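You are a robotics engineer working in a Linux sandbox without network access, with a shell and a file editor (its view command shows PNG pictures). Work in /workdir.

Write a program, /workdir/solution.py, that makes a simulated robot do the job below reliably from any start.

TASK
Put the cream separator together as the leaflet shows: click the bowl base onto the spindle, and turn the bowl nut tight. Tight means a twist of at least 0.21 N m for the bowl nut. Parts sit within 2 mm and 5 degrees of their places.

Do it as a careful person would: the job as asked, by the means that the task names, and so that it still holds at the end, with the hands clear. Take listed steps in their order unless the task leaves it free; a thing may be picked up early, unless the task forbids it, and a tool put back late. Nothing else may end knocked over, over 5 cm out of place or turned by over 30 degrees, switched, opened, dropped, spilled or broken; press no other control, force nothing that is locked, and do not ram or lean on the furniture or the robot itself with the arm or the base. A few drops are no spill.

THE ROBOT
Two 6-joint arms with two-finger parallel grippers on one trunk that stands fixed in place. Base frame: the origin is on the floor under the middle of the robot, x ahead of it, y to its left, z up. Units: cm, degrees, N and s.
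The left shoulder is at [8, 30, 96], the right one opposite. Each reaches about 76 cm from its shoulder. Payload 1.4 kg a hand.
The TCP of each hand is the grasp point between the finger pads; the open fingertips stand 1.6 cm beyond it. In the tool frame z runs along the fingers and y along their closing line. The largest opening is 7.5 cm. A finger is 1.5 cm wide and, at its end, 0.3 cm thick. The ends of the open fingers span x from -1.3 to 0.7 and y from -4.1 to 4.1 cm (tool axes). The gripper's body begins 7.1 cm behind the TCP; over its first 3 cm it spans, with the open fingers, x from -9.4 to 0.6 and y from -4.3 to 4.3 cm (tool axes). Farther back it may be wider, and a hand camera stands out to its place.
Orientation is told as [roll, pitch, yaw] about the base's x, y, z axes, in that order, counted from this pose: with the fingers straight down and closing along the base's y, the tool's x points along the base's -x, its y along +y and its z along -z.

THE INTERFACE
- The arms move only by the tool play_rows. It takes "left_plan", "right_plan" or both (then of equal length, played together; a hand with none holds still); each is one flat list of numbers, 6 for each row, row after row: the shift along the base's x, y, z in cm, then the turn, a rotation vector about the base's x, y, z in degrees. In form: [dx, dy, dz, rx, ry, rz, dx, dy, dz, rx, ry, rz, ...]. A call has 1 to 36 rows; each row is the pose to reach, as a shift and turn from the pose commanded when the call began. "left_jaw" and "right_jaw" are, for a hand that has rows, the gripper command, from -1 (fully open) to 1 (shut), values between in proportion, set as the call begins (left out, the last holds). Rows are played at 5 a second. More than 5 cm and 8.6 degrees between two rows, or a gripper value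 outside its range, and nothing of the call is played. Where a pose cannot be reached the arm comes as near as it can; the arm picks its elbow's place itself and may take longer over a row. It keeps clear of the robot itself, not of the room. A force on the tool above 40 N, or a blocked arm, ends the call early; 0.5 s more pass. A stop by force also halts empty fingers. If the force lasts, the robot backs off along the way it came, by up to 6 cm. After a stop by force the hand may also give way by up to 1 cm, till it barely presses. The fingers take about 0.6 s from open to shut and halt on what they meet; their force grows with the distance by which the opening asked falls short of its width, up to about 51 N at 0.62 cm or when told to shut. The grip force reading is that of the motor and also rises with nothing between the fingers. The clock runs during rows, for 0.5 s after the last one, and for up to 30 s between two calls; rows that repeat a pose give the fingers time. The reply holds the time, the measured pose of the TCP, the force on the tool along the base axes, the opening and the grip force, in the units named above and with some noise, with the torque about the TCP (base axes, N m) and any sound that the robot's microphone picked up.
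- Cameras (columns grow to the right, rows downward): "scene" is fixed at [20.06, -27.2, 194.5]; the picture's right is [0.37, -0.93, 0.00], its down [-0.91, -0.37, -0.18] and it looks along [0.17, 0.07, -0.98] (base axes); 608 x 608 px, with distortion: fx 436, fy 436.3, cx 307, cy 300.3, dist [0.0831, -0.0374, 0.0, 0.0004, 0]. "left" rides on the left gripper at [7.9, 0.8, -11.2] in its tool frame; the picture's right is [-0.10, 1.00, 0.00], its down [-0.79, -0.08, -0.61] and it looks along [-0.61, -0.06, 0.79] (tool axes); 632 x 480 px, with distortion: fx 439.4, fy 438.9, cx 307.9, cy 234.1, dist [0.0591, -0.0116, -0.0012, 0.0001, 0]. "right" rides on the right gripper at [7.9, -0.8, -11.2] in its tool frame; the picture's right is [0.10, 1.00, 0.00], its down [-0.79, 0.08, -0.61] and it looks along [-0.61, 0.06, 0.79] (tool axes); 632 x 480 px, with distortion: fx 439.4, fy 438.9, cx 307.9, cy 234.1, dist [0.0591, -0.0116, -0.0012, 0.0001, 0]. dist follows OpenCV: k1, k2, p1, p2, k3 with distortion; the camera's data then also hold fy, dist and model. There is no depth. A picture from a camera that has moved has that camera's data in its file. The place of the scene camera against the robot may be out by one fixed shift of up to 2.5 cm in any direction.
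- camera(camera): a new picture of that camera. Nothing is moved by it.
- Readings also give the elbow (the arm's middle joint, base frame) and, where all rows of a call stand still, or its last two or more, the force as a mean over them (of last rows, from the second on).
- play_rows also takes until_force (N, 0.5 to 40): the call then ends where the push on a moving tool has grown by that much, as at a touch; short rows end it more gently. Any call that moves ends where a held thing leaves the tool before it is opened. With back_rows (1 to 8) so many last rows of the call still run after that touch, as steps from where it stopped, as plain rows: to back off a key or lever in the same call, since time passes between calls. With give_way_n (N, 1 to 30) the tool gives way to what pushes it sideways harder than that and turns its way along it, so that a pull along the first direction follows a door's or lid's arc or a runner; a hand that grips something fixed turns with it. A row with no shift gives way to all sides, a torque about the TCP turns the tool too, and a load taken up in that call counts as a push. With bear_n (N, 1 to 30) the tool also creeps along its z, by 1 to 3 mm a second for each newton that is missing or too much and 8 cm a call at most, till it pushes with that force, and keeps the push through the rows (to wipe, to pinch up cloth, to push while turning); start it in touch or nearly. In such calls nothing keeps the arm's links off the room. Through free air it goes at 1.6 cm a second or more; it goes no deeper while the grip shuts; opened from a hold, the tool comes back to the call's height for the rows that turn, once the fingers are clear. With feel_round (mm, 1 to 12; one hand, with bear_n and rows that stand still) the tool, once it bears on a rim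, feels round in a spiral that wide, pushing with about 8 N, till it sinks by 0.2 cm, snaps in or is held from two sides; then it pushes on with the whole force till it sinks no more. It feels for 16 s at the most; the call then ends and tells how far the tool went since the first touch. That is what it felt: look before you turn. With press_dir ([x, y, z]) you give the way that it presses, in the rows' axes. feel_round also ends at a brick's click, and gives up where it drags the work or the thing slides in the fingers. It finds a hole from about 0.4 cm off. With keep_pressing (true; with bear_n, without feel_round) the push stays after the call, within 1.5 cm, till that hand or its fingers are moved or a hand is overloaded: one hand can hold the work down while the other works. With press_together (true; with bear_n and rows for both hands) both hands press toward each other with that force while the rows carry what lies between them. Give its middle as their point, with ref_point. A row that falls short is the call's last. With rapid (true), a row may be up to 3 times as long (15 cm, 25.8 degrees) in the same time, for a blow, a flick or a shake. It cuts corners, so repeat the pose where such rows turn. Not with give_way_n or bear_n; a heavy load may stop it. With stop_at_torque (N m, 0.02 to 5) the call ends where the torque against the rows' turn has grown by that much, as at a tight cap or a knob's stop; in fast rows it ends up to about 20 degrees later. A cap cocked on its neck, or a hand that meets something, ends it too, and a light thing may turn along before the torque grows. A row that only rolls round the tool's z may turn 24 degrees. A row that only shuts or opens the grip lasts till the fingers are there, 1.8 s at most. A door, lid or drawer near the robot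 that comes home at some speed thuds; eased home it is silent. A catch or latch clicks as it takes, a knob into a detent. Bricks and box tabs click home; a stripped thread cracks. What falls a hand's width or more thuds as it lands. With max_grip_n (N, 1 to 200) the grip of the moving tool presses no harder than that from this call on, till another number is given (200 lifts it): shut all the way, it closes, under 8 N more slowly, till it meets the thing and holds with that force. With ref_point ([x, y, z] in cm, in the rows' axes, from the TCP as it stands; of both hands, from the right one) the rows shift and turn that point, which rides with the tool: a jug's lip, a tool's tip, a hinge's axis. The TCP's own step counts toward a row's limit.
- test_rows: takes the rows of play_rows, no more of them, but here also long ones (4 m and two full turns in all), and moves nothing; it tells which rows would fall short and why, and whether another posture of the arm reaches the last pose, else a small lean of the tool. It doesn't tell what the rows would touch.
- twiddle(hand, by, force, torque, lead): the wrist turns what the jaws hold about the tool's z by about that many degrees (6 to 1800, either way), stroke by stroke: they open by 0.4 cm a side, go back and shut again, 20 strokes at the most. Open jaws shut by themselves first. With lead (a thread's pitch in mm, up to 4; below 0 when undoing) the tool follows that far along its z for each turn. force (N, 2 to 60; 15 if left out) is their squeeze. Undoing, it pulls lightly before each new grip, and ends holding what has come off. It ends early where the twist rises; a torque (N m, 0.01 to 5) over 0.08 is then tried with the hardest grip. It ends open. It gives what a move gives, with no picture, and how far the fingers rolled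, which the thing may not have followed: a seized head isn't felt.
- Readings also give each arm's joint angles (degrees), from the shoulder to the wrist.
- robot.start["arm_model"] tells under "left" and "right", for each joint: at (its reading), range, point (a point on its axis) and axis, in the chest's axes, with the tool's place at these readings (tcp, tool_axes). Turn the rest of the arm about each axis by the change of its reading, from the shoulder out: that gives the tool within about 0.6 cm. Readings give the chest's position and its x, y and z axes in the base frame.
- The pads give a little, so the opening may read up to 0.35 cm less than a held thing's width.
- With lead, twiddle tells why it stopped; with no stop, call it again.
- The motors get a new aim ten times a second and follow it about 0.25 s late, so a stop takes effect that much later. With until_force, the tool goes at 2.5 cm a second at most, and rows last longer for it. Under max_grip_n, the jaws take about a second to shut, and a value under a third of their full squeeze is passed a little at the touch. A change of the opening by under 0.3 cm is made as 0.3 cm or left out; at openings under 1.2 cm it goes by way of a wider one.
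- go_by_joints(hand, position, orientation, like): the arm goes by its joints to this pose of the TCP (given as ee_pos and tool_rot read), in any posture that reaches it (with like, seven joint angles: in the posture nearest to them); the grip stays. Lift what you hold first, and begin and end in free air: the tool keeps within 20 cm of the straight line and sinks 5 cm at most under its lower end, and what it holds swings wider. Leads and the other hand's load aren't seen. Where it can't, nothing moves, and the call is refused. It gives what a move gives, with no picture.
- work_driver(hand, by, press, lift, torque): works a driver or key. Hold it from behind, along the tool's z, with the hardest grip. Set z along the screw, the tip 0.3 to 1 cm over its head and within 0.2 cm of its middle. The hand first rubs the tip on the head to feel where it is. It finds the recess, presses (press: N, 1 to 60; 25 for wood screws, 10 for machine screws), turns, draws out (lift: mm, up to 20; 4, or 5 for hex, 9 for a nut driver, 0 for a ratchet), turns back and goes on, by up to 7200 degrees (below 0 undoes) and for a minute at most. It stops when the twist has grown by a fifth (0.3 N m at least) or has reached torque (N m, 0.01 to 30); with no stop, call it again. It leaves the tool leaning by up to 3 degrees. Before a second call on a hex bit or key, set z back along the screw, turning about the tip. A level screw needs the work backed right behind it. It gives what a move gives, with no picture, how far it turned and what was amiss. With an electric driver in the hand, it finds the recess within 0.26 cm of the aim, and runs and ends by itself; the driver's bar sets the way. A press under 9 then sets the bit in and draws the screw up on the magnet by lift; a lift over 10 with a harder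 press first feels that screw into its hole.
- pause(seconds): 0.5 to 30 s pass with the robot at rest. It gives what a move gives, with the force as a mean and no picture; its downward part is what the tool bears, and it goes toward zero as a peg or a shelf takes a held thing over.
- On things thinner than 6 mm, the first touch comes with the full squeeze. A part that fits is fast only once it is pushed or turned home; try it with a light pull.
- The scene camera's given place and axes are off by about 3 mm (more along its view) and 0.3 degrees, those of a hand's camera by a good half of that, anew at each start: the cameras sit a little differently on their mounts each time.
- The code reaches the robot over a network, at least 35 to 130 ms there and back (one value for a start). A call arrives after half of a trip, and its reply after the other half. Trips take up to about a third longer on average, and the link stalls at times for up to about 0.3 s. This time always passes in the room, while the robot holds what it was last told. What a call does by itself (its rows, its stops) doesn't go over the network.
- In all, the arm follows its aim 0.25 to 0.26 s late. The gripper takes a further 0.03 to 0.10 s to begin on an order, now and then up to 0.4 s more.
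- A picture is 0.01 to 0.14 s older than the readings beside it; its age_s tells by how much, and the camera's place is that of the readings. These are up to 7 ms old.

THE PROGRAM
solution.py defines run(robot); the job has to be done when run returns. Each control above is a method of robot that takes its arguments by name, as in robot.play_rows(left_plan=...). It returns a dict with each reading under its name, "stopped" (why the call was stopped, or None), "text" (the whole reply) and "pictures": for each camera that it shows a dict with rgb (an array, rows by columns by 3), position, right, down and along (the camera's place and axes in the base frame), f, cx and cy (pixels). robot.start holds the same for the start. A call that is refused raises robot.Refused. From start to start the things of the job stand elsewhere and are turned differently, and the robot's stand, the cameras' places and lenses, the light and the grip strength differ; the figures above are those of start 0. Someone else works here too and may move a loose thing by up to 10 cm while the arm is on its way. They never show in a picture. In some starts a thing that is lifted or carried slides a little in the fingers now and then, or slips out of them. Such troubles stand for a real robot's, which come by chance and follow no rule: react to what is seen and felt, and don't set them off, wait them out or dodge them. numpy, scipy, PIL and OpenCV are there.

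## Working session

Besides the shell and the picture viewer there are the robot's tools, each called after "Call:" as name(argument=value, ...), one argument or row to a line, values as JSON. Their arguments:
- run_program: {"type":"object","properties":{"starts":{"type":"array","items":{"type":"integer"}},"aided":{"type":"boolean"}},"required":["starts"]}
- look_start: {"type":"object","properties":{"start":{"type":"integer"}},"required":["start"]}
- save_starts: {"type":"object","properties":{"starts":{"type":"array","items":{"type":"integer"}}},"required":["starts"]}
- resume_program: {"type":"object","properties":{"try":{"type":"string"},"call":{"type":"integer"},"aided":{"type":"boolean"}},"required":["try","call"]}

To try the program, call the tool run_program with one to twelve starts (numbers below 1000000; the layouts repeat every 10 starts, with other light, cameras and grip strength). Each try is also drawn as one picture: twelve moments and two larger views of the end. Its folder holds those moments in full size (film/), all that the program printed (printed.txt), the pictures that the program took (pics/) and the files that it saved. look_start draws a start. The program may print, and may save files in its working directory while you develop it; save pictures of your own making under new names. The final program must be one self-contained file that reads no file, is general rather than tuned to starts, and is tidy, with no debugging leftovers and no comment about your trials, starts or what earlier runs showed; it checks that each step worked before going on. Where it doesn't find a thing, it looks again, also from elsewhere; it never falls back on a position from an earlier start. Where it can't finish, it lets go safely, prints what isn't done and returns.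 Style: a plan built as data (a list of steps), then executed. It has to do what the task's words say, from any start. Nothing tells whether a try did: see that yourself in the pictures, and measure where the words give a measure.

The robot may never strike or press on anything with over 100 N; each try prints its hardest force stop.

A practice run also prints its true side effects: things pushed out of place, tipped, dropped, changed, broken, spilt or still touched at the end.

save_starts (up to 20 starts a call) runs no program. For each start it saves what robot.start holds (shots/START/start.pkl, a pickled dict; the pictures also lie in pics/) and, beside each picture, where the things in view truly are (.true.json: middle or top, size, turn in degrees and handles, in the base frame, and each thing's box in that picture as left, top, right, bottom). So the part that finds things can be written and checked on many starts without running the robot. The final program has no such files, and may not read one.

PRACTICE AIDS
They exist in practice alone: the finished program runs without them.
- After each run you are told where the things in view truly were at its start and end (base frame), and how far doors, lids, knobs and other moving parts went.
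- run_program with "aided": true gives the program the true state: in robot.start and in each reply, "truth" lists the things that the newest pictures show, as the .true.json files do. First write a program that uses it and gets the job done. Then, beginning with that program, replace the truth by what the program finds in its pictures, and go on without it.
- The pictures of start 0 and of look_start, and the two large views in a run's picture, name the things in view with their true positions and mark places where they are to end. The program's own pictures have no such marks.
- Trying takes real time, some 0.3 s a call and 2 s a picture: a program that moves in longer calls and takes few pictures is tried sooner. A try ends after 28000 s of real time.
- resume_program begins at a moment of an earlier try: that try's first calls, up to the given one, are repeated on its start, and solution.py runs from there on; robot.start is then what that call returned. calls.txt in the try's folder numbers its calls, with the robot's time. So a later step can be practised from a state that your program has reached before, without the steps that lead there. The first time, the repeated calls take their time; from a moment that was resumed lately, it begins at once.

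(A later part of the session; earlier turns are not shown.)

```bash
cd /workdir; cat src/f_plan.py
```

```text
# ---------------------------------------------------------------- grips, sites and routes

@dataclass
class Grip:
    """How a part is held."""
    width: float            # of what lies between the pads
    low: float              # the fingers' lowest corner above the part's foot
    depth: float            # where along the fingers the part touches them
    aside: float = 0        # from the part's axis to the wall that is pinched
    gap: float = 0.9        # beside each finger on the way in
    slack: float = 0.45     # beside each finger when it lets go
    force: float = 200
    pitch: float = 40       # the tool's lean that suits best
    swing: float = 0        # and its yaw, from the line out of the shoulder
    sag: float = 0          # how far the part's weight bends it toward the fingers, unknown to the joints
    wobble: float = 1.5     # how far it may lean sideways between the pads
    rise: float = 0         # how far the tool rises to be clear of a part that has fallen over

    def opening(self, room):
        return min(self.width + 2 * room, FULL_OPENING)

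    def headroom(self, part):
        """How far the tool rises from the part to be clear of it."""
        return self.rise or max(part.shape.height - self.low + 1.5, 3.0)

    def tool(self, place, yaw, pitch, side=0):
        """The tool's pose on a part whose foot is at the place."""
        axes = pitched(place, yaw, pitch)[:3, :3]
        shift = axes @ [-0.1, side * self.aside, -self.depth]
        shift[2] = self.low - min(axes[2] @ [x, 0, 1.6] for x in (FINGER_BACK, FINGER_SECTIONS[0, 1]))
        return frame(axes, place + shift)


GRIPS = {
    "bowl base": Grip(1.6, 4.5, 0, pitch=30),
    "bowl seal": Grip(.39, -.15, 1.2, aside=2.945, gap=.65, slack=.3, force=15, pitch=55),
    "milk distributor": Grip(2.36, 2.6, .3),
    "cone disc": Grip(4.96, -.75, .6, force=15, wobble=7),
    "top disc": Grip(3.08, 1.45, .8),
    "bowl hood": Grip(6.26, 2.2, .3),
    "bowl nut": Grip(3.18, .32, 1, slack=.7),
    "bowl guard": Grip(.36, 3.9, .7, aside=4.86, gap=.7, slack=.55),
    "skim spout": Grip(.28, 1.05, .9, aside=5.33, gap=.6, slack=.55),
    "cream spout": Grip(.28, 1.05, .9, aside=5.33, gap=.6, slack=.55),
    "float chamber": Grip(6.3, 2.3, .5),
    "milk float": Grip(1.4, 1.1, 1, gap=.7, slack=.3, force=25, pitch=35),
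    "milk tank": Grip(.42, 4.0, .2, aside=6.69, gap=.8, slack=.6, pitch=30, sag=.11),
    "tank stopper": Grip(2.22, 6.0, .7, pitch=45),
}
FALLEN_GRIPS = {
    "bowl base": Grip(1.6, .45, .5, rise=5),
    "milk distributor": Grip(2.36, .4, .6, rise=4),
    "top disc": Grip(3.08, .6, .7, rise=3.5),
    "bowl hood": Grip(6.26, 2, .5, rise=5.5),
}
SEAL_PUSH = Grip(5.6, .5, .9, gap=0)                # a fingertip on either side of the seal
SEAL_SQUEEZE = Grip(6.36, -.2, .7, gap=.6)          # round the seal and the flange under it
STOPPER_PUSH = Grip(.6, 8.1, 1.1, gap=0, pitch=50)  # both fingertips on its knob
SPOUT_HOOK = Grip(1.5, 1.45, 5.4, gap=0, pitch=55)  # both fingertips behind a spout's near wall


@dataclass
class Site:
    """A place for a part, counted from another thing."""
    anchor: Thing
    height: float               # of the part's foot above the table
    hover: float                # the height above that from which it is lowered
    mouth: float = 0            # the height above it at which it first has to fit
    drop: float = 0             # the height above it at which the fingers have to let go
    within: float = 0.25        # how closely it has to be lined up
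    offset: tuple = (0, 0)
    yaw: float = 0
    hidden: bool = False        # whether the part goes out of sight on its way down
    unguided: bool = False      # whether nothing centres it there

    @property
    def stand(self):
        return None if self.anchor.kind in PARTS else self.anchor

    @property
    def place(self):
        return np.append(self.anchor.place[:2] + self.offset, TABLE + self.height)


@dataclass
class Leg:
    """One arm's move of a part to a site."""
    grip: Grip
    arm: Arm
    pitch: float
    side: int
    heading: float              # the tool's yaw less the part's
    site: Site
    yaw: float                  # the part's at the site
    cost: float
    lie: np.ndarray = None      # how the part is tipped there, if at all

    def tool(self, height, out=0, left=0):
        """The tool's pose that has the part at a height above the site, and so far outward and to the left of it."""
        shift = spin(UP * self.arm.azimuth(self.site.place)) @ [out, left - self.side * self.grip.sag, height]
        pose = upright(self.site.place + shift, self.yaw)
        return (pose if self.lie is None else pose @ self.lie) @ np.linalg.inv(self.arm.hold)


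def stand_site(stand, kind):
    height = STANDS[kind][1]
    top = stand.shape.height - height
    return Site(stand, height, top + 1.9, top, within=0.07 if kind == "tank stopper" else 0.09)


def table_site(anchor, place):
    return Site(anchor, 0, 2.5, offset=(place - anchor.place)[:2])


def clearance(spheres, bodies):
    """How far each set of spheres keeps from the table and the bodies."""
    points, radii = spheres[..., :3], spheres[..., 3]
    gaps = points[..., 2] - TABLE
    for shape, pose in bodies:
        margin = radii + 3 + shape.height * length(pose[:2, 2])
        near = points[..., 2] - pose[2, 3] < shape.height + margin
        near &= np.hypot(points[..., 0] - pose[0, 3], points[..., 1] - pose[1, 3]) < shape.span + margin
        if near.any():
            gaps[near] = np.minimum(gaps[near], shape.clearance(within(pose, points[near])))
    return (gaps - radii).min(-1)


def has_room(world, part, poses):
    """Whether the part keeps clear of the others at all these poses on the table."""
    tips = spheres_at(carry(raised(poses, 0.6), part.shape.hull()), 0.0)
    return clearance(tips, world.bodies(part)).min() > 0.55


def effort(world, part, arm, pose, tools, rise, opening):
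    """How awkward each tool pose is on a part at a pose, with a rise above it; infinite where it cannot be taken."""
    joints, reached = arm.reaches(np.stack([raised(tools, h) for h in (0, rise / 2, rise + 2.5)], 1))
    costs, joints = np.full(len(tools), math.inf), joints[reached.all(1)]
    if len(joints):
        bodies = [(other.shape, other.pose) for other in world.standing() if other is not part] + [(part.shape, pose)]
        fingers = clearance(arm.finger_spheres(joints[:, 0], opening), bodies)
        body = clearance(arm.body_spheres(joints), bodies).min(1)
        cramp = np.maximum(joints[..., 2] - 135, 46 - joints[..., 2]).max(1, initial=0)
        cost = (cramp / 10) ** 2 + 4 * np.maximum(0.5 - fingers, 0) + np.maximum(2.5 - body, 0)
        costs[reached.all(1)] = np.where((fingers > 0.03) & (body > 0.3), cost, math.inf)
    return costs


def holds(world, part, grip, pose, rise, room, leeway=15):
    """The ways to hold a part at a pose, with a rise above it free: {way: (cost, heading)}.

    A way is an arm, a pitch within the leeway, a side and, for a part that is not round, the heading.
    """
    place, yaw = pose[:3, 3], bearing(pose[:, 0])
    pitches, found = [pitch for pitch in range(20, 75, 5) if abs(pitch - grip.pitch) <= leeway], {}
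    for arm in [arm for arm in world.arms if arm.distance(place) < 80]:
        swing = 65 if part.shape.blocks else 45
        headings = [h for h in range(-180, 180, 10) if abs(wrap(yaw + h - arm.azimuth(place) - grip.swing)) < swing]
        ways = list(itertools.product(pitches, (1, -1) if grip.aside else (0,), headings))
        tools = np.array([grip.tool(place, yaw + heading, pitch, side) for pitch, side, heading in ways])
        costs = effort(world, part, arm, pose, tools, rise, grip.opening(room))
        for (pitch, side, heading), tool, cost in zip(ways, tools, costs):
            swung = wrap(yaw + heading - arm.azimuth(tool[:3, 3]) - grip.swing)
            cost += ((pitch - grip.pitch) / 15) ** 2 + (swung / 30) ** 2 + part.failures.count((arm, pitch))
            way = (arm, pitch, side, heading if part.shape.blocks else None)
            if cost < found.get(way, (math.inf,))[0]:
                found[way] = (cost, heading)
    return found


def best_hold(world, part, grip, pose):
    """The arm, the tool's yaw and the pitch that suit best to work on a part where it is."""
    ways = holds(world, part, grip, pose, 2.5, grip.gap)
    if not ways:
        raise Trouble(f"no hand gets at the {part.kind}")
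    (arm, pitch, _, _), (_, heading) = min(ways.items(), key=lambda way: way[1][0])
    return arm, bearing(pose[:, 0]) + heading, pitch


def best_leg(grip, starts, ends, site, yaw):
    """The cheapest leg between the holds at two places, or None."""
    legs = [Leg(grip, *way[:3], starts[way][1], site, yaw + ends[way][1] - starts[way][1], starts[way][0] + ends[way][0])
            for way in starts if way in ends]
    return min(legs, key=lambda leg: leg.cost, default=None)


def empty_stands(world, part):
    """The sites on empty stands of a part's kind that both arms reach best."""
    taken = [other.stand for other in world.standing()]
    stands = world.standing(STANDS[part.kind][0]) if part.kind in STANDS else []
    empty = [stand for stand in stands if stand.seen and stand not in taken]
    empty.sort(key=lambda stand: max(arm.distance(stand.place) for arm in world.arms))
    return [stand_site(stand, part.kind) for stand in empty[:3]]


def empty_spots(world, part, arms=None, reach=56):
    """The roomiest sites on the table within the reach of some arms, or of both."""
    others = [(other.shape, other.pose) for other in world.standing() if other is not part]
    spots = np.array([(world.front + x, y, TABLE + 30) for x in range(2, 25, 2) for y in range(-60, 40, 2)])
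    angles = np.linspace(0, 2 * math.pi, 16, False)
    disc = np.vstack([turned((part.shape.radius * share, -29.4), angles) for share in (0.5, 1)])
    gaps = np.min([shape.clearance(within(pose, spots[:, None] + disc)).min(1) for shape, pose in others], 0)
    far = np.max([arm.distance(spots) for arm in arms or world.arms], 0)
    merit = np.where(gaps > 1.2, np.minimum(gaps, 5) - 0.5 * np.maximum(far - reach, 0), -math.inf)
    sites = []
    while len(sites) < 3 and merit.max() > -math.inf:
        spot = spots[merit.argmax()]
        sites.append(table_site(world.drive, spot))
        merit[length(spots - spot) < 7] = -math.inf
    return sites


def plan_leg(world, part, seat, leeway):
    """The next leg of a part's way to its seat: straight there, or to a resting site for another grip."""
    grip = GRIPS[part.kind]
    if grip.low < 0 and part.place[2] < TABLE + 1:
        grip = replace(grip, low=.06, depth=.9)
    rise = grip.headroom(part)
    starts = holds(world, part, grip, part.pose, max(rise, world.lift_for(part, part.place)), grip.gap, leeway)
    ends = holds(world, part, grip, upright(seat.place + seat.drop * UP, seat.yaw),
                 max(seat.hover - seat.drop, rise - 2.5), grip.slack, leeway)
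    direct = best_leg(grip, starts, ends, seat, seat.yaw)
    choices = [(direct.cost, direct)] if direct else []
    for site in (empty_stands(world, part) or empty_spots(world, part)) if starts else ():
        if choices and min(cost for cost, _ in choices) < 4.5:
            break
        for yaw in range(-180, 180, 30) if part.shape.blocks else (0,):
            pose = upright(site.place, yaw)
            if site.height or has_room(world, part, pose):
                middles = holds(world, part, grip, pose, max(site.hover, rise), grip.gap, leeway)
                first, second = best_leg(grip, starts, middles, site, yaw), best_leg(grip, middles, ends, seat, 0)
                if first and second:
                    choices.append((first.cost + second.cost + 3, first))
    log("  plan", part.kind, part.place, len(starts), len(ends), "direct", direct and round(direct.cost, 1), [round(c, 1) for c, _ in choices])  # DEV
    return min(choices, key=lambda choice: choice[0])[1] if choices else None


def plan_righting(world, part):
    """The next leg for a part that has fallen over: onto its foot, or to lie where it can be stood up from."""
    grip, ways = FALLEN_GRIPS[part.kind], list(itertools.product((0, 180), range(-30, 60, 5)))
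    grasps = np.linalg.inv(part.pose) @ np.array([grip.tool(part.place, part.yaw + way[0], way[1]) for way in ways])

    def efforts(arm, site, yaw, lie, room):
        pose = upright(site.place, yaw) @ lie
        if site.anchor is not part and not has_room(world, part, pose):
            return np.full(len(ways), math.inf)
        return effort(world, part, arm, pose, pose @ grasps, max(site.hover, grip.rise - 2.5), grip.opening(room))

    choices = []
    for arm in world.arms:
        starts = efforts(arm, Site(part, 0, grip.rise), part.yaw, part.lie, grip.gap)
        starts += [part.failures.count((arm, pitch)) for _, pitch in ways]
        if starts.min() == math.inf:
            continue
        spots, yaws = empty_spots(world, part, [arm], 44), range(0, 360, 30)
        ends = list(itertools.product(spots, yaws, [part.shape.tipped(lean) for lean in (0, 12, 24)]))
        finals = np.array([efforts(arm, *end, grip.slack) + tilt_of(end[2]) / 15 for end in ends]).reshape(-1, len(ways))
        costs = starts + finals
        if ends and costs.min() > 8:
            rests = list(itertools.product(spots, yaws, [part.lie]))
            middles = np.array([efforts(arm, *rest, grip.gap) for rest in rests]).reshape(-1, len(ways))
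            onward = (middles + finals.min(0)).min(1, keepdims=True)
            ends, costs = ends + rests, np.vstack([costs, starts + middles + onward + 4])
        if costs.min(initial=math.inf) < math.inf:
            end, way = np.unravel_index(costs.argmin(), costs.shape)
            (site, yaw, lie), (heading, pitch) = ends[end], ways[way]
            choices.append(Leg(grip, arm, pitch, 0, heading, site, yaw, costs.min(), lie))
    return min(choices, key=lambda leg: leg.cost, default=None)


def viewpoint(world, part, place):
    """The arm and the joints for the best view of a place where a part may be, or None."""
    ways = np.array(list(itertools.product((0, -30, 30), (0, 15, 30, 45), (16, 20, 25, 30, 36))))
    bodies, views = world.bodies(), []
    for arm in world.arms:
        axes = np.array([pitched(place, arm.azimuth(place) + swing, pitch)[:3, :3] for swing, pitch, _ in ways])
        ahead = arm.mount[:3, 3] + np.outer(ways[:, 2], [-0.37, 0, 0.93])
        tools = frame(axes, place - (axes @ ahead[..., None])[..., 0])
        joints, reached = arm.reaches(tools)
        free = reached & (clearance(arm.spheres(joints), bodies) > 3)
        for way, tool, angles in zip(ways[free], tools[free], joints[free]):
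            hidden = not in_sight(place[None] + UP, (tool @ arm.mount)[:3, 3], world.bodies(part))[0]
            views.append((np.abs(way - [0, 0, 21]) @ [0.1, 0.3, 1] + 30 * hidden, arm, angles))
    return min(views, key=lambda view: view[0])[1:] if views else None


def route(world, arm, goal):
    """Joint stations from where the arm is to a goal that keep the arm and its load clear of everything."""
    def via(joints, height, reach=math.inf, swing=0):
        pose = arm.pose(joints + swing * np.eye(6)[0])
        pose[2, 3] = max(pose[2, 3], height)
        out = (pose[:3, 3] - arm.chain.pivots[0]) * [1, 1, 0]
        pose[:3, 3] -= out * max(0, 1 - reach / length(out))
        return arm.chain.solve(pose @ np.linalg.inv(arm.fingers), joints, arm.flaws)[0]

    def candidates():
        yield [start, goal]
        for swing, height in itertools.product((0, 6, -6), range(84, 117, 4)):
            up, over = via(start, height, swing=swing), via(goal, height)
            yield [start, up, over, goal]
            for reach in () if swing else (44, 35):
                yield [start, up, via(start, height, reach), via(goal, height, reach), over, goal]

    def shortfalls(stations):
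        """By how much a way lacks the room that is wished for, and the room that is needed."""
        path = np.vstack([start, arm.ramp(stations, 2.0)])
        gaps = clearance(arm.spheres(path), bodies)
        gone = np.append(0, np.cumsum(length(np.diff(arm.pose(path)[:, :3, 3], axis=0))))
        wished = np.minimum(gaps[0] + 0.2 * gone, gaps[-1] + 0.2 * (gone[-1] - gone))
        return (np.minimum(wished, 2.5) - gaps).max(), (np.minimum(wished - 0.5, 0.4) - gaps).max()

    start, bodies, tried = arm.wish, world.bodies(arm.load) + [(TRUNK, upright(UP * TABLE))], []
    for stations in candidates():
        lack, harm = shortfalls(stations)
        if harm <= 0:
            tried.append((lack, stations))
        if lack < 0.15:
            break
    if not tried:
        raise Trouble("there is no free way for the arm")
    log("  route", len(tried), min(lack for lack, _ in tried))  # DEV
    return min(tried, key=lambda attempt: attempt[0])[1]
```

```bash
cd /workdir; cat src/d_arm.py
```

```text
# ---------------------------------------------------------------- the arms

class Belief:
    """One Gaussian over everything uncertain: the arms' flaws, the scene camera's and the things' places."""

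    def __init__(self):
        self.mean, self.cov = np.zeros(0), np.zeros((0, 0))

    def add(self, mean, cov):
        cells = np.arange(len(mean)) + len(self.mean)
        self.mean, self.cov = np.append(self.mean, mean), np.pad(self.cov, (0, len(mean)))
        self.cov[np.ix_(cells, cells)] = cov
        return cells

    def copy(self):
        return self.mean.copy(), self.cov.copy()

    def blur(self, cells, spread, keep=1.0):
        self.mean[cells] *= keep
        self.cov[cells] *= keep
        self.cov[:, cells] *= keep
        self.cov[cells, cells] += np.square(spread)

    def set(self, cells, mean, spread, like=None):
        """Gives cells a new value that is as sure as other cells are, less a spread of its own."""
        self.cov[cells] = 0 if like is None else self.cov[like]
        self.cov[:, cells] = 0 if like is None else self.cov[:, like]
        self.mean[cells] = mean
        self.blur(cells, spread)


class Chain:
    """An arm's geometry.

    Its flaws are a shift and turn at each joint and at the tool, a drift of the tool, and how far the
    joints sag under the arm's weight.
    """
    WEIGHTS = ((1, 1.2), (2, 1.0), (3, 0.5), (5, 0.8))

    def __init__(self, start, side):
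        model = start["arm_model"][side]
        chest = frame(squared_up(start["chest axes"]), start["chest position"])
        real = self.real = [i for i, axis in enumerate(model["axis"]) if any(axis)]
        self.home, self.limits = np.array(model["at"])[real], np.array(model["range"], float)[real]
        self.limits[2, 0] = max(self.limits[2, 0], 22)
        axes = np.array(model["axis"])[real] @ chest[:3, :3].T
        self.axes = axes / length(axes)[:, None]
        self.pivots = carry(chest, np.vstack([np.array(model["point"])[real], model["tcp"]]))
        self.tool = frame(chest[:3, :3] @ squared_up(model["tool_axes"]), self.pivots[6])

    def doubt(self):
        """The covariance of the flaws before anything is seen."""
        cov = np.diag(np.square([.5, .5, .6, .7, .7, .7] + [.1, .1, .1, .25, .25, .25] * 5
                                + [.15, .15, .15, 1, 1, 1] + list(DRIFT) + [0, .12, .2, .5, .5, 0]))
        for i, axis in enumerate(self.axes):
            cov[6 * i + 3:6 * i + 6, 6 * i + 3:6 * i + 6] += np.outer(axis, axis) * 1.7 ** 2
        return cov

    def links(self, joints, flaws=None):
        """How the pieces before each joint, and the tool, are moved from where they are in the model."""
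        def about(turn, pivot, shift=0):
            return frame(turn, pivot - turn @ pivot + shift)

        if flaws is not None:
            joints = joints + flaws[48:] * self.loads(joints)
            bends = flaws[:42].reshape(7, 6)
        turns = spin(self.axes * (joints - self.home)[..., None])
        motion, motions = np.broadcast_to(np.eye(4), joints.shape[:-1] + (4, 4)), []
        for i, pivot in enumerate(self.pivots):
            if flaws is not None:
                motion = motion @ about(spin(bends[i, 3:]), pivot, bends[i, :3])
            motions.append(motion)
            if i < 6:
                motion = motion @ about(turns[..., i, :, :], pivot)
        return np.stack(motions, -3)

    def hinges(self, links):
        pivots = (links[..., :3, :3] @ self.pivots[..., None])[..., 0] + links[..., :3, 3]
        return pivots, (links[..., :6, :3, :3] @ self.axes[..., None])[..., 0]

    def loads(self, joints):
        """The torque of the arm's weight about each joint, N m."""
        pivots, axes = self.hinges(self.links(joints))
        total = 0
        for i, mass in self.WEIGHTS:
            levers = pivots[..., i:i + 2, :].mean(-2, keepdims=True) - pivots[..., :6, :]
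            total = total + (np.cross(levers, -0.098 * mass * UP) * axes).sum(-1) * (np.arange(6) <= i)
        return total

    def pose(self, joints, flaws=None):
        pose = self.links(joints, flaws)[..., 6, :, :] @ self.tool
        return pose if flaws is None else nudged(pose, flaws[42:48])

    def rates(self, joints):
        """The tool's shift and turn for a degree of each joint, one joint to a row."""
        pivots, axes = self.hinges(self.links(joints))
        return np.concatenate([np.radians(np.cross(axes, pivots[..., 6:, :] - pivots[..., :6, :])), axes], -1)

    def flaw_rates(self, joints, flaws):
        """How each flaw shifts and turns the tool about the base's origin, one flaw to a row."""
        links = self.links(joints, flaws)
        pivots, axes = self.hinges(links)
        rows = []
        for turn, pivot in zip([*links[:, :3, :3], np.eye(3)], [*pivots, pivots[6]]):
            rows += [np.c_[turn.T, np.zeros((3, 3))], np.c_[np.radians(np.cross(pivot, turn.T)), turn.T]]
        rows.append(np.c_[np.radians(np.cross(pivots[:6], axes)), axes] * self.loads(joints)[:, None])
        return np.vstack(rows)

    def solve(self, poses, seed, flaws=None):
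        """The joints for tool poses, and how far short they fall."""
        joints = np.broadcast_to(seed, poses.shape[:-2] + (6,)).astype(float)
        weight = np.array([1, 1, 1, .35, .35, .35])
        for _ in range(25):
            miss = step_between(self.pose(joints, flaws), poses) * weight
            if length(miss).max() < 1e-3:
                break
            rates = self.rates(joints) * weight
            normal = rates @ np.swapaxes(rates, -1, -2) + 1e-4 * np.eye(6)
            step = np.linalg.solve(normal, rates @ miss[..., None])[..., 0]
            held = (joints <= self.limits[:, 0]) & (step < 0) | (joints >= self.limits[:, 1]) & (step > 0)
            step = np.linalg.solve(normal + 1e3 * held[..., None] * np.eye(6), rates @ miss[..., None])[..., 0]
            step /= np.maximum(np.abs(step).max(-1, keepdims=True) / 25, 1)
            joints = np.clip(joints + step, *self.limits.T)
        return joints, length(miss)


DRIFT = np.array([.05, .05, .05, .1, .1, .1])
LAG = np.array([.46, .81, .31, .39, .40, .33])      # degrees by which friction keeps each joint behind
PLAY = np.array([.6, 0, 0, 0, 0, 0])                # the share of that lag which a joint's reading hides
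MOST_BIAS = np.array([1.6, 1.6, 1.6, 5, 4, 4])      # the most that a joint is aimed off to make up for its sag
STIFFNESS = np.array([80, 80, 80, 10, 10, 10])      # N m for a radian
SIDEWAYS = [0, 4, 5]                                # the joints that rest while the tool goes up or down
FULL_OPENING = 7.5
# A finger in the tool frame, with y counted from its pad: its outline as the hand's camera sees it ...
FINGER_LINES = [[(.71, 2.37, -5), (.70, .74, -1.1), (.70, .26, 1.6), (.69, 0, 1.59)],
                [(-.44, 0, 1.6), (-1.73, 0, .12), (-3.66, 0, -2.8)]]
# ... and its sections: z, least x and thickness. Its greatest x is the same all along.
FINGER_SECTIONS = np.array([(1.6, -.5, .28), (0, -2, .55), (-1.1, -3.1, .75), (-2.8, -4.8, 1.45), (-4.6, -9, 2.2),
                            (-6.2, -9, 2.6)])
FINGER_BACK = 0.7


def finger_points(opening, heights, across):
    """Points round both fingers' sections at heights along the tool's z: finger, height, point, xyz."""
    back, thickness = (np.interp(heights, FINGER_SECTIONS[::-1, 0], FINGER_SECTIONS[::-1, i]) for i in (1, 2))
    corners = [np.stack(np.broadcast_arrays(x, opening / 2 + y, heights), -1)
               for x in np.linspace(FINGER_BACK, back, across) for y in (0, thickness)]
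    return np.stack(corners, 1) * np.array([[1, 1, 1], [1, -1, 1]])[:, None, None]


def spheres_at(points, radii):
    return np.concatenate([points, np.broadcast_to(radii, points.shape[:-1])[..., None]], -1)


class Stopped(Trouble):
    """A move that the robot ended early."""


class Arm:
    """One arm with its camera. Poses are true ones, as far as the belief knows the arm's flaws."""

    def __init__(self, robot, side, belief):
        self.robot, self.side, self.belief = robot, side, belief
        self.chain = Chain(robot.start, side)
        self.cells = belief.add(np.zeros(54), self.chain.doubt())
        self.aim = self.wish = self.looked = self.angles(robot.start)
        self.read(robot.start)
        self.mount = np.linalg.inv(self.told(robot.start)) @ Picture(robot.start["pictures"][side]).pose
        self.fingers, self.finger_fits = np.eye(4), []
        self.ways, self.bias = np.zeros((2, 6))
        self.load, self.hold = None, None

    @property
    def flaws(self):
        return self.belief.mean[self.cells]

    @property
    def foot(self):
        """The point of the tool that has to be in place: the foot of its load, or else the TCP."""
        return self.hold[:3, 3] if self.load else np.zeros(3)

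    def told(self, reading):
        axes = Rotation.from_euler("xyz", reading[self.side + "_tool_rot"], degrees=True).as_matrix()
        return frame(axes @ FINGERS_DOWN, reading[self.side + "_ee_pos"])

    def angles(self, reading):
        """The joints in a reading, as finely as the tool's pose tells them."""
        return self.chain.solve(self.told(reading), np.array(reading[self.side + "_joint angles"])[self.chain.real])[0]

    def read(self, reading):
        joints = self.angles(reading)
        self.joints = joints - PLAY * np.clip(self.aim - joints, -0.35, 0.35)
        self.opening, self.reading = reading[self.side + "_gripper_width"], reading

    def pose(self, joints=None):
        return self.chain.pose(self.joints if joints is None else joints, self.flaws) @ self.fingers

    def azimuth(self, place):
        return bearing(place - self.chain.pivots[0])

    def distance(self, place):
        return length((place - self.chain.pivots[0])[..., :2])

    def solve(self, poses):
        seed = np.tile([0., 30, 80, 30, 90, 0], poses.shape[:-2] + (1,))
        away = poses[..., :3, 3] - self.chain.pivots[0]
        seed[..., 0] = np.degrees(np.arctan2(away[..., 1], away[..., 0])) * self.chain.axes[0, 2]
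        return self.chain.solve(poses @ np.linalg.inv(self.fingers), seed, self.flaws)

    def reaches(self, poses):
        """The joints for poses, and which of these lie well within the arm's range."""
        joints, short = self.solve(poses)
        room = np.minimum(joints - self.chain.limits[:, 0], self.chain.limits[:, 1] - joints).min(-1)
        return joints, (short < 0.02) & (room > 6)

    # The camera

    def camera_pose(self):
        return self.chain.pose(self.joints, self.flaws) @ self.mount

    def camera_rates(self):
        return self.chain.flaw_rates(self.joints, self.flaws)

    def snap(self):
        """A new picture, with the gripper marked in it."""
        picture = Picture(self.robot.camera(camera=self.side)["pictures"][self.side])
        keep = math.exp(-length(self.joints - self.looked) / 25)
        self.belief.blur(self.cells[42:48], DRIFT * math.sqrt(1.3 - keep ** 2), keep)
        self.belief.blur(self.cells[5:6], 0.08)
        self.looked = self.joints
        picture.pose = self.mount
        if self.load is None and len(self.finger_fits) < 6:
            self.find_fingers(picture)
        for finger in carry(self.fingers, finger_points(self.opening, FINGER_SECTIONS[:, 0], 2)):
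            for pair in zip(finger, finger[1:]):
                picture.cover(np.vstack(pair), 3)
        rail = np.array([[FINGER_BACK, y, z] for y in (-7, 7) for z in (-6.0, -9.5)])
        picture.cover(carry(self.fingers, rail), 4)
        picture.pose = self.camera_pose()
        return picture

    def find_fingers(self, picture):
        """Measures where the fingers truly are before the camera."""
        rows = []
        for line, side in itertools.product(FINGER_LINES, (1, -1)):
            ends = (np.array(line) + [0, self.opening / 2, 0]) * [1, side, 1]
            for start, end in zip(ends, ends[1:]):
                count = max(3, int(length(end - start) / 0.12))
                places = start + np.outer((np.arange(count) + 0.5) / count, end - start)
                rows.append(np.stack(np.broadcast_arrays(places, end - start), 1))
        outline, firmness = np.concatenate(rows), np.diag(1 / np.square([.2, .2, .2, .05, .05, .05]))
        pose = self.fingers
        for reach in (12, 9, 6, 4, 3, 2, 2):
            info, draw, share = picture.pull(placed(outline, pose), reach, pose[:3, 3])
            pose = nudged(pose, np.linalg.solve(info + firmness, draw - firmness @ step_between(np.eye(4), pose)))
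        if share > 0.55:
            self.finger_fits.append(step_between(np.eye(4), pose))
            self.fingers = nudged(np.eye(4), np.median(self.finger_fits, 0))

    def finger_spheres(self, joints, opening):
        """Spheres (x, y, z, radius) that hold the fingers, for each set of joint angles."""
        points = finger_points(opening, np.r_[1.6:-1.5:-.5, -2:-6.3:-.7], 8).reshape(-1, 3)
        return spheres_at(carry(self.pose(joints), points), 0.02 * (1.6 - points[:, 2]))

    def body_spheres(self, joints):
        """Spheres that hold the palm, the camera on its rod, the wrist and the forearm."""
        palm = [(x, y, -7.2, 1.0) for x in np.arange(-8.6, 0.1, 1.2) for y in np.arange(-4.8, 4.9, 1.2)]
        wrist = [(-4.4, 0, z, 5.5) for z in (-12.5, -16, -20, -24)]
        rod = [(*(self.mount[:3, 3] * [share, share, 1]), 1.2) for share in (0, .2, .4, .6, .8)]
        hand = np.vstack([palm, wrist, rod, [*self.mount[:3, 3], 2.4]])
        pivots = self.chain.hinges(self.chain.links(joints, self.flaws))[0]
        forearm = np.linspace(pivots[..., 2, :], pivots[..., 3, :], 7, axis=-2)
        return np.concatenate([spheres_at(carry(self.pose(joints), hand[:, :3]), hand[:, 3]), spheres_at(forearm, 5.0)], -2)

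    def spheres(self, joints):
        """Spheres that hold the arm and its load."""
        parts = [self.finger_spheres(joints, self.opening), self.body_spheres(joints)]
        if self.load:
            parts.append(spheres_at(carry(self.pose(joints) @ self.hold, self.load.shape.hull()), 0.0))
        return np.concatenate(parts, -2)

    # Moves

    def play(self, path, strains=0, **options):
        """Plays rows of joint angles, each sent ahead by the lag that friction will cause."""
        aims = []
        for joints in path:
            self.ways = np.clip(self.ways + (joints - self.wish) / 0.15, -1, 1)
            self.wish = joints
            aims.append(joints + LAG * self.ways + self.bias)
        aims = np.array(aims) + strains
        for first in range(0, len(aims), 36):
            self.send(aims[first:first + 36], **options)

    def send(self, aims, **options):
        rows = step_between(self.chain.pose(self.aim), self.chain.pose(aims))
        try:
            reading = self.robot.play_rows(**{self.side + "_plan": rows.ravel().tolist()}, **options)
        except self.robot.Refused as refusal:
            self.wish = self.aim
            raise Trouble(f"a move was refused: {refusal}") from refusal
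        short = "out of reach" in reading["text"]
        why = reading["stopped"] or short and "a pose was out of reach"
        self.aim = self.angles(reading) if why else aims[-1]
        self.read(reading)
        if why:
            self.wish, self.ways = self.aim, np.zeros(6)
            log("   SHORT" if short else "   ", [line for line in self.reading["text"].splitlines() if "reach" in line])  # DEV
            if short:
                with suppress(self.robot.Refused):
                    self.read(self.robot.go_by_joints(
                        hand=self.side, position=reading[self.side + "_ee_pos"],
                        orientation=reading[self.side + "_tool_rot"], like=reading[self.side + "_joint angles"]))
            raise Stopped(why)

    def ramp(self, stations, pace=3.0):
        """Rows through joint stations, no more than the pace in centimetres apart."""
        rows = []
        for start, end in zip(stations, stations[1:]):
            way = np.abs(end - start) @ length(self.chain.rates((start + end) / 2)[:, :3])
            turn = np.abs(end - start).sum()
            poses = self.chain.pose(np.linspace(start, end, 2 + int(max(way / 8, turn / 15))))
            steps = step_between(poses[:-1], poses[1:])
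            longest = max(length(steps[:, :3]).max(), length(steps[:, 3:]).max() / 2)
            rows += list(np.linspace(start, end, 1 + max(1, math.ceil(longest * len(steps) / pace)))[1:])
        return np.array(rows)

    def run_up(self, pose):
        """The joints from which the tool comes down to a pose with every joint well under way."""
        goal, above = self.solve(raised(pose, np.array([0, 2.5])))[0]
        lead = above - goal
        lead[SIDEWAYS] = -1
        return goal + np.sign(lead) * np.maximum(np.abs(lead), 1.4)

    def station(self, pose, below):
        """The joints for a pose, with the resting ones set for a height below it, as they will not follow."""
        goal, lower = self.solve(raised(pose, np.array([0, -below])))[0]
        goal[SIDEWAYS] = lower[SIDEWAYS]
        return goal

    def miss(self, goal):
        """How far the foot is from where the joints of the goal would put it; height counts less."""
        return length((carry(self.pose(), self.foot) - carry(self.pose(goal), self.foot)) * [1, 1, 0.25])

    def settle(self, pose, below, within_cm):
        """Comes to a pose from above, again and again, till the foot is truly over its place."""
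        goal, start = self.station(pose, below), self.run_up(pose)
        for attempt in range(8):
            self.play(np.vstack([self.ramp([self.wish, start], 1.5), np.linspace(start, goal, 6), goal]))
            error = np.clip(goal - self.joints, -1, 1)
            log("   settle", carry(self.pose(), self.foot) - carry(self.pose(goal), self.foot), "err", error, "bias", self.bias)  # DEV
            if self.miss(goal) < within_cm * (1 + 0.12 * attempt):
                break
            self.learn(error * max(0.8 - 0.2 * attempt, 0.35))

    def learn(self, error):
        self.bias = np.clip(self.bias + error, -MOST_BIAS, MOST_BIAS)

    def slide(self, *goals, pace=0.5):
        """Goes straight up or down through poses, with the resting joints slack."""
        poses = [self.pose(self.wish)]
        for goal in goals:
            way = step_between(poses[-1], goal)
            count = max(2, math.ceil(length(way[:3]) / pace))
            poses += list(nudged(poses[-1], np.outer(np.minimum(np.arange(1, count + 2) / count, 1), way)))
        path = self.solve(np.array(poses[1:]))[0]
        path[:, SIDEWAYS] = self.wish[SIDEWAYS]
        self.ways[SIDEWAYS] = 0
        self.play(path)

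    def offset(self, pose):
        """How far the foot is from where the pose would have it: outward, to the left and up."""
        return (carry(self.pose(), self.foot) - carry(pose, self.foot)) @ spin(UP * self.azimuth(pose[:3, 3]))

    def trim(self, pose, within_cm, height_cm):
        """Bobs straight up and down again till the foot is neither too far out nor too high or low."""
        for attempt in range(6):
            out, _, up = self.offset(pose)
            log("   trim", self.offset(pose), "err", self.wish - self.joints)  # DEV
            if max(abs(out) / within_cm, abs(up) / height_cm) < 1 + 0.15 * attempt:
                break
            error = np.clip(self.wish - self.joints, -1, 1)
            error[SIDEWAYS] = 0
            self.learn(0.4 * error)
            self.slide(raised(pose, 1.5), pose, pace=0.4)

    def jaws(self, opening, force=200, rows=2):
        """Sets the fingers to an opening, pressing no harder than the force."""
        command = float(np.clip(1 - 2 * opening / FULL_OPENING, -1, 1))
        self.send(np.tile(self.aim, (rows, 1)), max_grip_n=force, **{self.side + "_jaw": command})

    def strain(self, joints, push):
        """How far beyond its place each joint must be aimed for the tool to push down with a force."""
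        return -np.degrees(np.degrees(self.chain.rates(joints)[..., 2]) / 100 * push / STIFFNESS)

    def press(self, force, sink=0):
        """Pushes straight down on what the tool touches, up to a force, and eases off where that may have sunk to."""
        rest = self.solve(raised(self.pose(self.wish), -sink))[0]
        strain = self.strain(rest, force)
        count = len(self.ramp([self.wish, rest + strain], 1.8))
        rising, falling = np.linspace(0, 1, count + 1)[1:], np.linspace(1, 0, count // 2 + 2)
        path = np.vstack([self.wish + np.outer(rising, rest - self.wish), np.tile(rest, (len(falling) + 1, 1))])
        with suppress(Stopped):
            self.play(path, np.outer([*rising, *falling, 0], strain))

    def sweep(self, poses, push=0, **options):
        """Goes through poses that lie close together, pushing down on the way."""
        path = self.solve(poses)[0]
        path = np.vstack([self.ramp([self.wish, path[0]], 1.5), path, path[-1], path[-1]])
        pushes = np.full((len(path), 1), float(push))
        pushes[[0, -1]] *= [[0.5], [0]]
        self.play(path, self.strain(path, pushes), **options)

    def twist(self, point):
        """The torque that the tool meets about an upright axis through a point, against a clockwise turn."""
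        lever = (self.pose()[:3, 3] - point) / 100
        return self.reading[self.side + "_torque"][2] + np.cross(lever, self.reading[self.side + "_ft_force"])[2]
```

```bash
cd /workdir; cat sl2.py; ls runs; ls runs/031*; python3 -c "import mujoco" ; python3 -c "import pybullet"; nproc
```

```text
import sys,re,glob
for d in sorted(glob.glob('runs/0[12]*/log.txt')):
    L=open(d).read().splitlines(); leg=None; n=0; out=[]
    for i,l in enumerate(L):
        m=re.search(r'LEG (\w+ \w+) (\w+)',l)
        if m: leg=m[1]; n+=1; 
        if 'TROUBLE' in l and 'left the tool' in l:
            f=[re.sub(' +',' ',x.split('FIND')[1].split('[')[1].split(']')[0]) for x in L[i:i+4] if 'FIND' in x][:1]
            nxt=[x for x in L[i+1:] if 'LEG' in x or 'TROUBLE' in x][:1]
            out.append('%s@%s %s %s'%(leg,l.split('|')[0],f,'ok' if nxt and 'LEG' in nxt[0] else 'LOST'))
    if n>=10 or out: print(d[5:].split('/')[0],n,out)
002_start1
003_start2
004_start2
005_start2
006_start2
007_start2
008_start12
008_start2
008_start22
009_start2
010_start20
010_start21
010_start23
010_start24
010_start25
010_start26
010_start27
010_start28
010_start29
010_start32
011_start32
012_start32
013_start32
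014_start32
015_start32
016_start32
017_start32
018_start32
019_start41
019_start42
020_start41
020_start42
020_start44
021_start41
021_start42
021_start44
022_start41
023_start50
023_start51
023_start52
023_start53
023_start55
023_start56
023_start57
023_start59
024_start60
024_start61
024_start62
024_start63
024_start64
024_start65
024_start66
024_start67
024_start69
025_start70
025_start71
025_start72
025_start73
025_start74
025_start75
025_start76
025_start77
025_start78
025_start79
026_start80
026_start81
026_start82
026_start83
026_start84
026_start85
026_start86
026_start87
026_start88
026_start89
027_start100
027_start101
027_start90
027_start91
027_start92
027_start93
027_start94
027_start95
027_start96
027_start97
027_start98
027_start99
028_start99
029_start99
030_start92
030_start94
030_start97
030_start98
031_start102
031_start103
031_start104
031_start105
031_start106
031_start107
031_start108
031_start109
031_start110
031_start111
runs/031_start102:
calls.txt
film
film.png
pics
printed.txt
solution.py

runs/031_start103:
calls.txt
film
film.png
pics
printed.txt
solution.py

runs/031_start104:
calls.txt
film
film.png
pics
printed.txt
solution.py

runs/031_start105:
calls.txt
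film
film.png
pics
printed.txt
solution.py

runs/031_start106:
calls.txt
film
film.png
pics
printed.txt
solution.py

runs/031_start107:
calls.txt
film
film.png
pics
printed.txt
solution.py

runs/031_start108:
calls.txt
film
film.png
pics
printed.txt
solution.py

runs/031_start109:
calls.txt
film
film.png
pics
printed.txt
solution.py

runs/031_start110:
calls.txt
film
film.png
pics
printed.txt
solution.py

runs/031_start111:
calls.txt
film
film.png
pics
printed.txt
solution.py
2
  File "<string>", line 1, in <module>
    import pybullet
ModuleNotFoundError: No module named 'pybullet'
```

```bash
cd /workdir; cat fz.py; wc -l runs/031_start104/calls.txt; grep -n "camera" runs/031_start104/calls.txt | tail -60 | cut -c1-110 | head -5; ls runs/031_start104/pics | tail -3; head -c 1500 runs/031_start104/calls.txt
```

```text
# fz.py RUN x y z [from to] [n] : crops of the run's own pictures round a point
import sys,glob,json,cv2,numpy as np,main
from main import *
def shots(run):
    d=glob.glob(f'/workdir/runs/{run}*')[0]
    for f in sorted(glob.glob(d+'/pics/*.png'),key=lambda f:int(f.split('/')[-1].split('_')[0])):
        yield int(f.split('/')[-1].split('_')[0]),f
def load(f):
    j=json.load(open(f[:-4]+'.json')); j['rgb']=cv2.imread(f)[...,::-1]; return Picture(j)
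if __name__=='__main__':
    run=sys.argv[1]; c=np.array(list(map(float,sys.argv[2:5]))); a,b=map(int,sys.argv[5:7]); n=int(sys.argv[7]); ims=[]
    for num,f in shots(run):
        if not a<=num<=b or 'scene' in f: continue
        p=load(f); px=p.project(c)
        if p.depth(c)>6 and 60<px[0]<570 and 50<px[1]<330 and length(p.eye-c)<45:
            r=int(np.clip(7*p.scale(c),60,200)); im=cv2.getRectSubPix(np.ascontiguousarray(p.rgb[...,::-1]),(2*r,2*r),tuple(map(float,px)))[::-1,::-1]
            im=cv2.resize(im,(300,300),interpolation=cv2.INTER_CUBIC); cv2.putText(im,f.split('/')[-1][:-4],(3,14),0,.5,(0,255,255),1); ims.append(im)
    ims=[ims[i] for i in np.unique(np.linspace(0,len(ims)-1,n).astype(int))]; cols=min(n,4)
    ims+=[ims[0]*0]*(-len(ims)%cols); cv2.imwrite(sys.argv[8] if len(sys.argv)>8 else 'v/t.jpg',np.vstack([np.hstack(ims[i:i+cols]) for i in range(0,len(ims),cols)]))
799 runs/031_start104/calls.txt
660:660 1477.2 s camera
662:662 1480.8 s camera
664:664 1488.4 s camera
666:666 1491.8 s camera
669:669 1505.9 s camera
857_left.png
859_left.json
859_left.png
1 3.5 s play_rows
2 6.9 s play_rows
3 7.0 s camera
4 32.0 s play_rows
5 32.1 s camera
6 35.2 s play_rows
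7 35.3 s camera
8 38.1 s play_rows
9 38.2 s camera
10 41.3 s play_rows
11 41.4 s camera
12 44.3 s play_rows
13 44.4 s camera
14 51.3 s play_rows
15 57.4 s play_rows
16 57.4 s camera
17 60.7 s play_rows
18 60.8 s camera
19 64.2 s play_rows
20 64.3 s camera
21 67.5 s play_rows
22 67.5 s camera
23 70.5 s play_rows
24 70.5 s camera
25 75.0 s play_rows
26 77.7 s play_rows
27 79.9 s play_rows
28 80.0 s camera
29 84.2 s play_rows
30 87.8 s play_rows
31 89.2 s play_rows
32 92.8 s play_rows
33 92.9 s camera
34 96.3 s play_rows
35 98.6 s play_rows
36 101.0 s play_rows
37 101.1 s camera
38 104.2 s play_rows
39 106.6 s play_rows
40 109.0 s play_rows
41 111.4 s play_rows
42 113.8 s play_rows
43 113.9 s camera
44 116.1 s play_rows
45 116.2 s camera
46 120.2 s play_rows
47 124.7 s play_rows
48 125.9 s play_rows
49 129.5 s play_rows
50 129.6 s camera
51 133.9 s play_rows
52 140.0 s play_rows
53 142.2 s play_rows
54 144.6 s play_rows
55 144.7 s camera
56 147.6 s play_rows
57 147.8 s camera
58 150.5 s play_rows
59 153.7 s play_rows
60 155.1 s play_rows
61 157.3 s play_rows
62 157.3 s camera
63 164.0 s play_rows
64 166.2 s play_rows
65 166.3 s camera
66 169.1 s play_rows
67 171.5 s play_rows
68 173.9 s play_rows
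69 174.0 s camera
70 178.6 s play_rows
71 178.7 s camera
72 180.5 s play_rows
73 180.6 s camera
74 182.3 s play_rows
75 184.5 s play_rows
76 184.6 s camera
77 187.5 s play_rows
78 18
```

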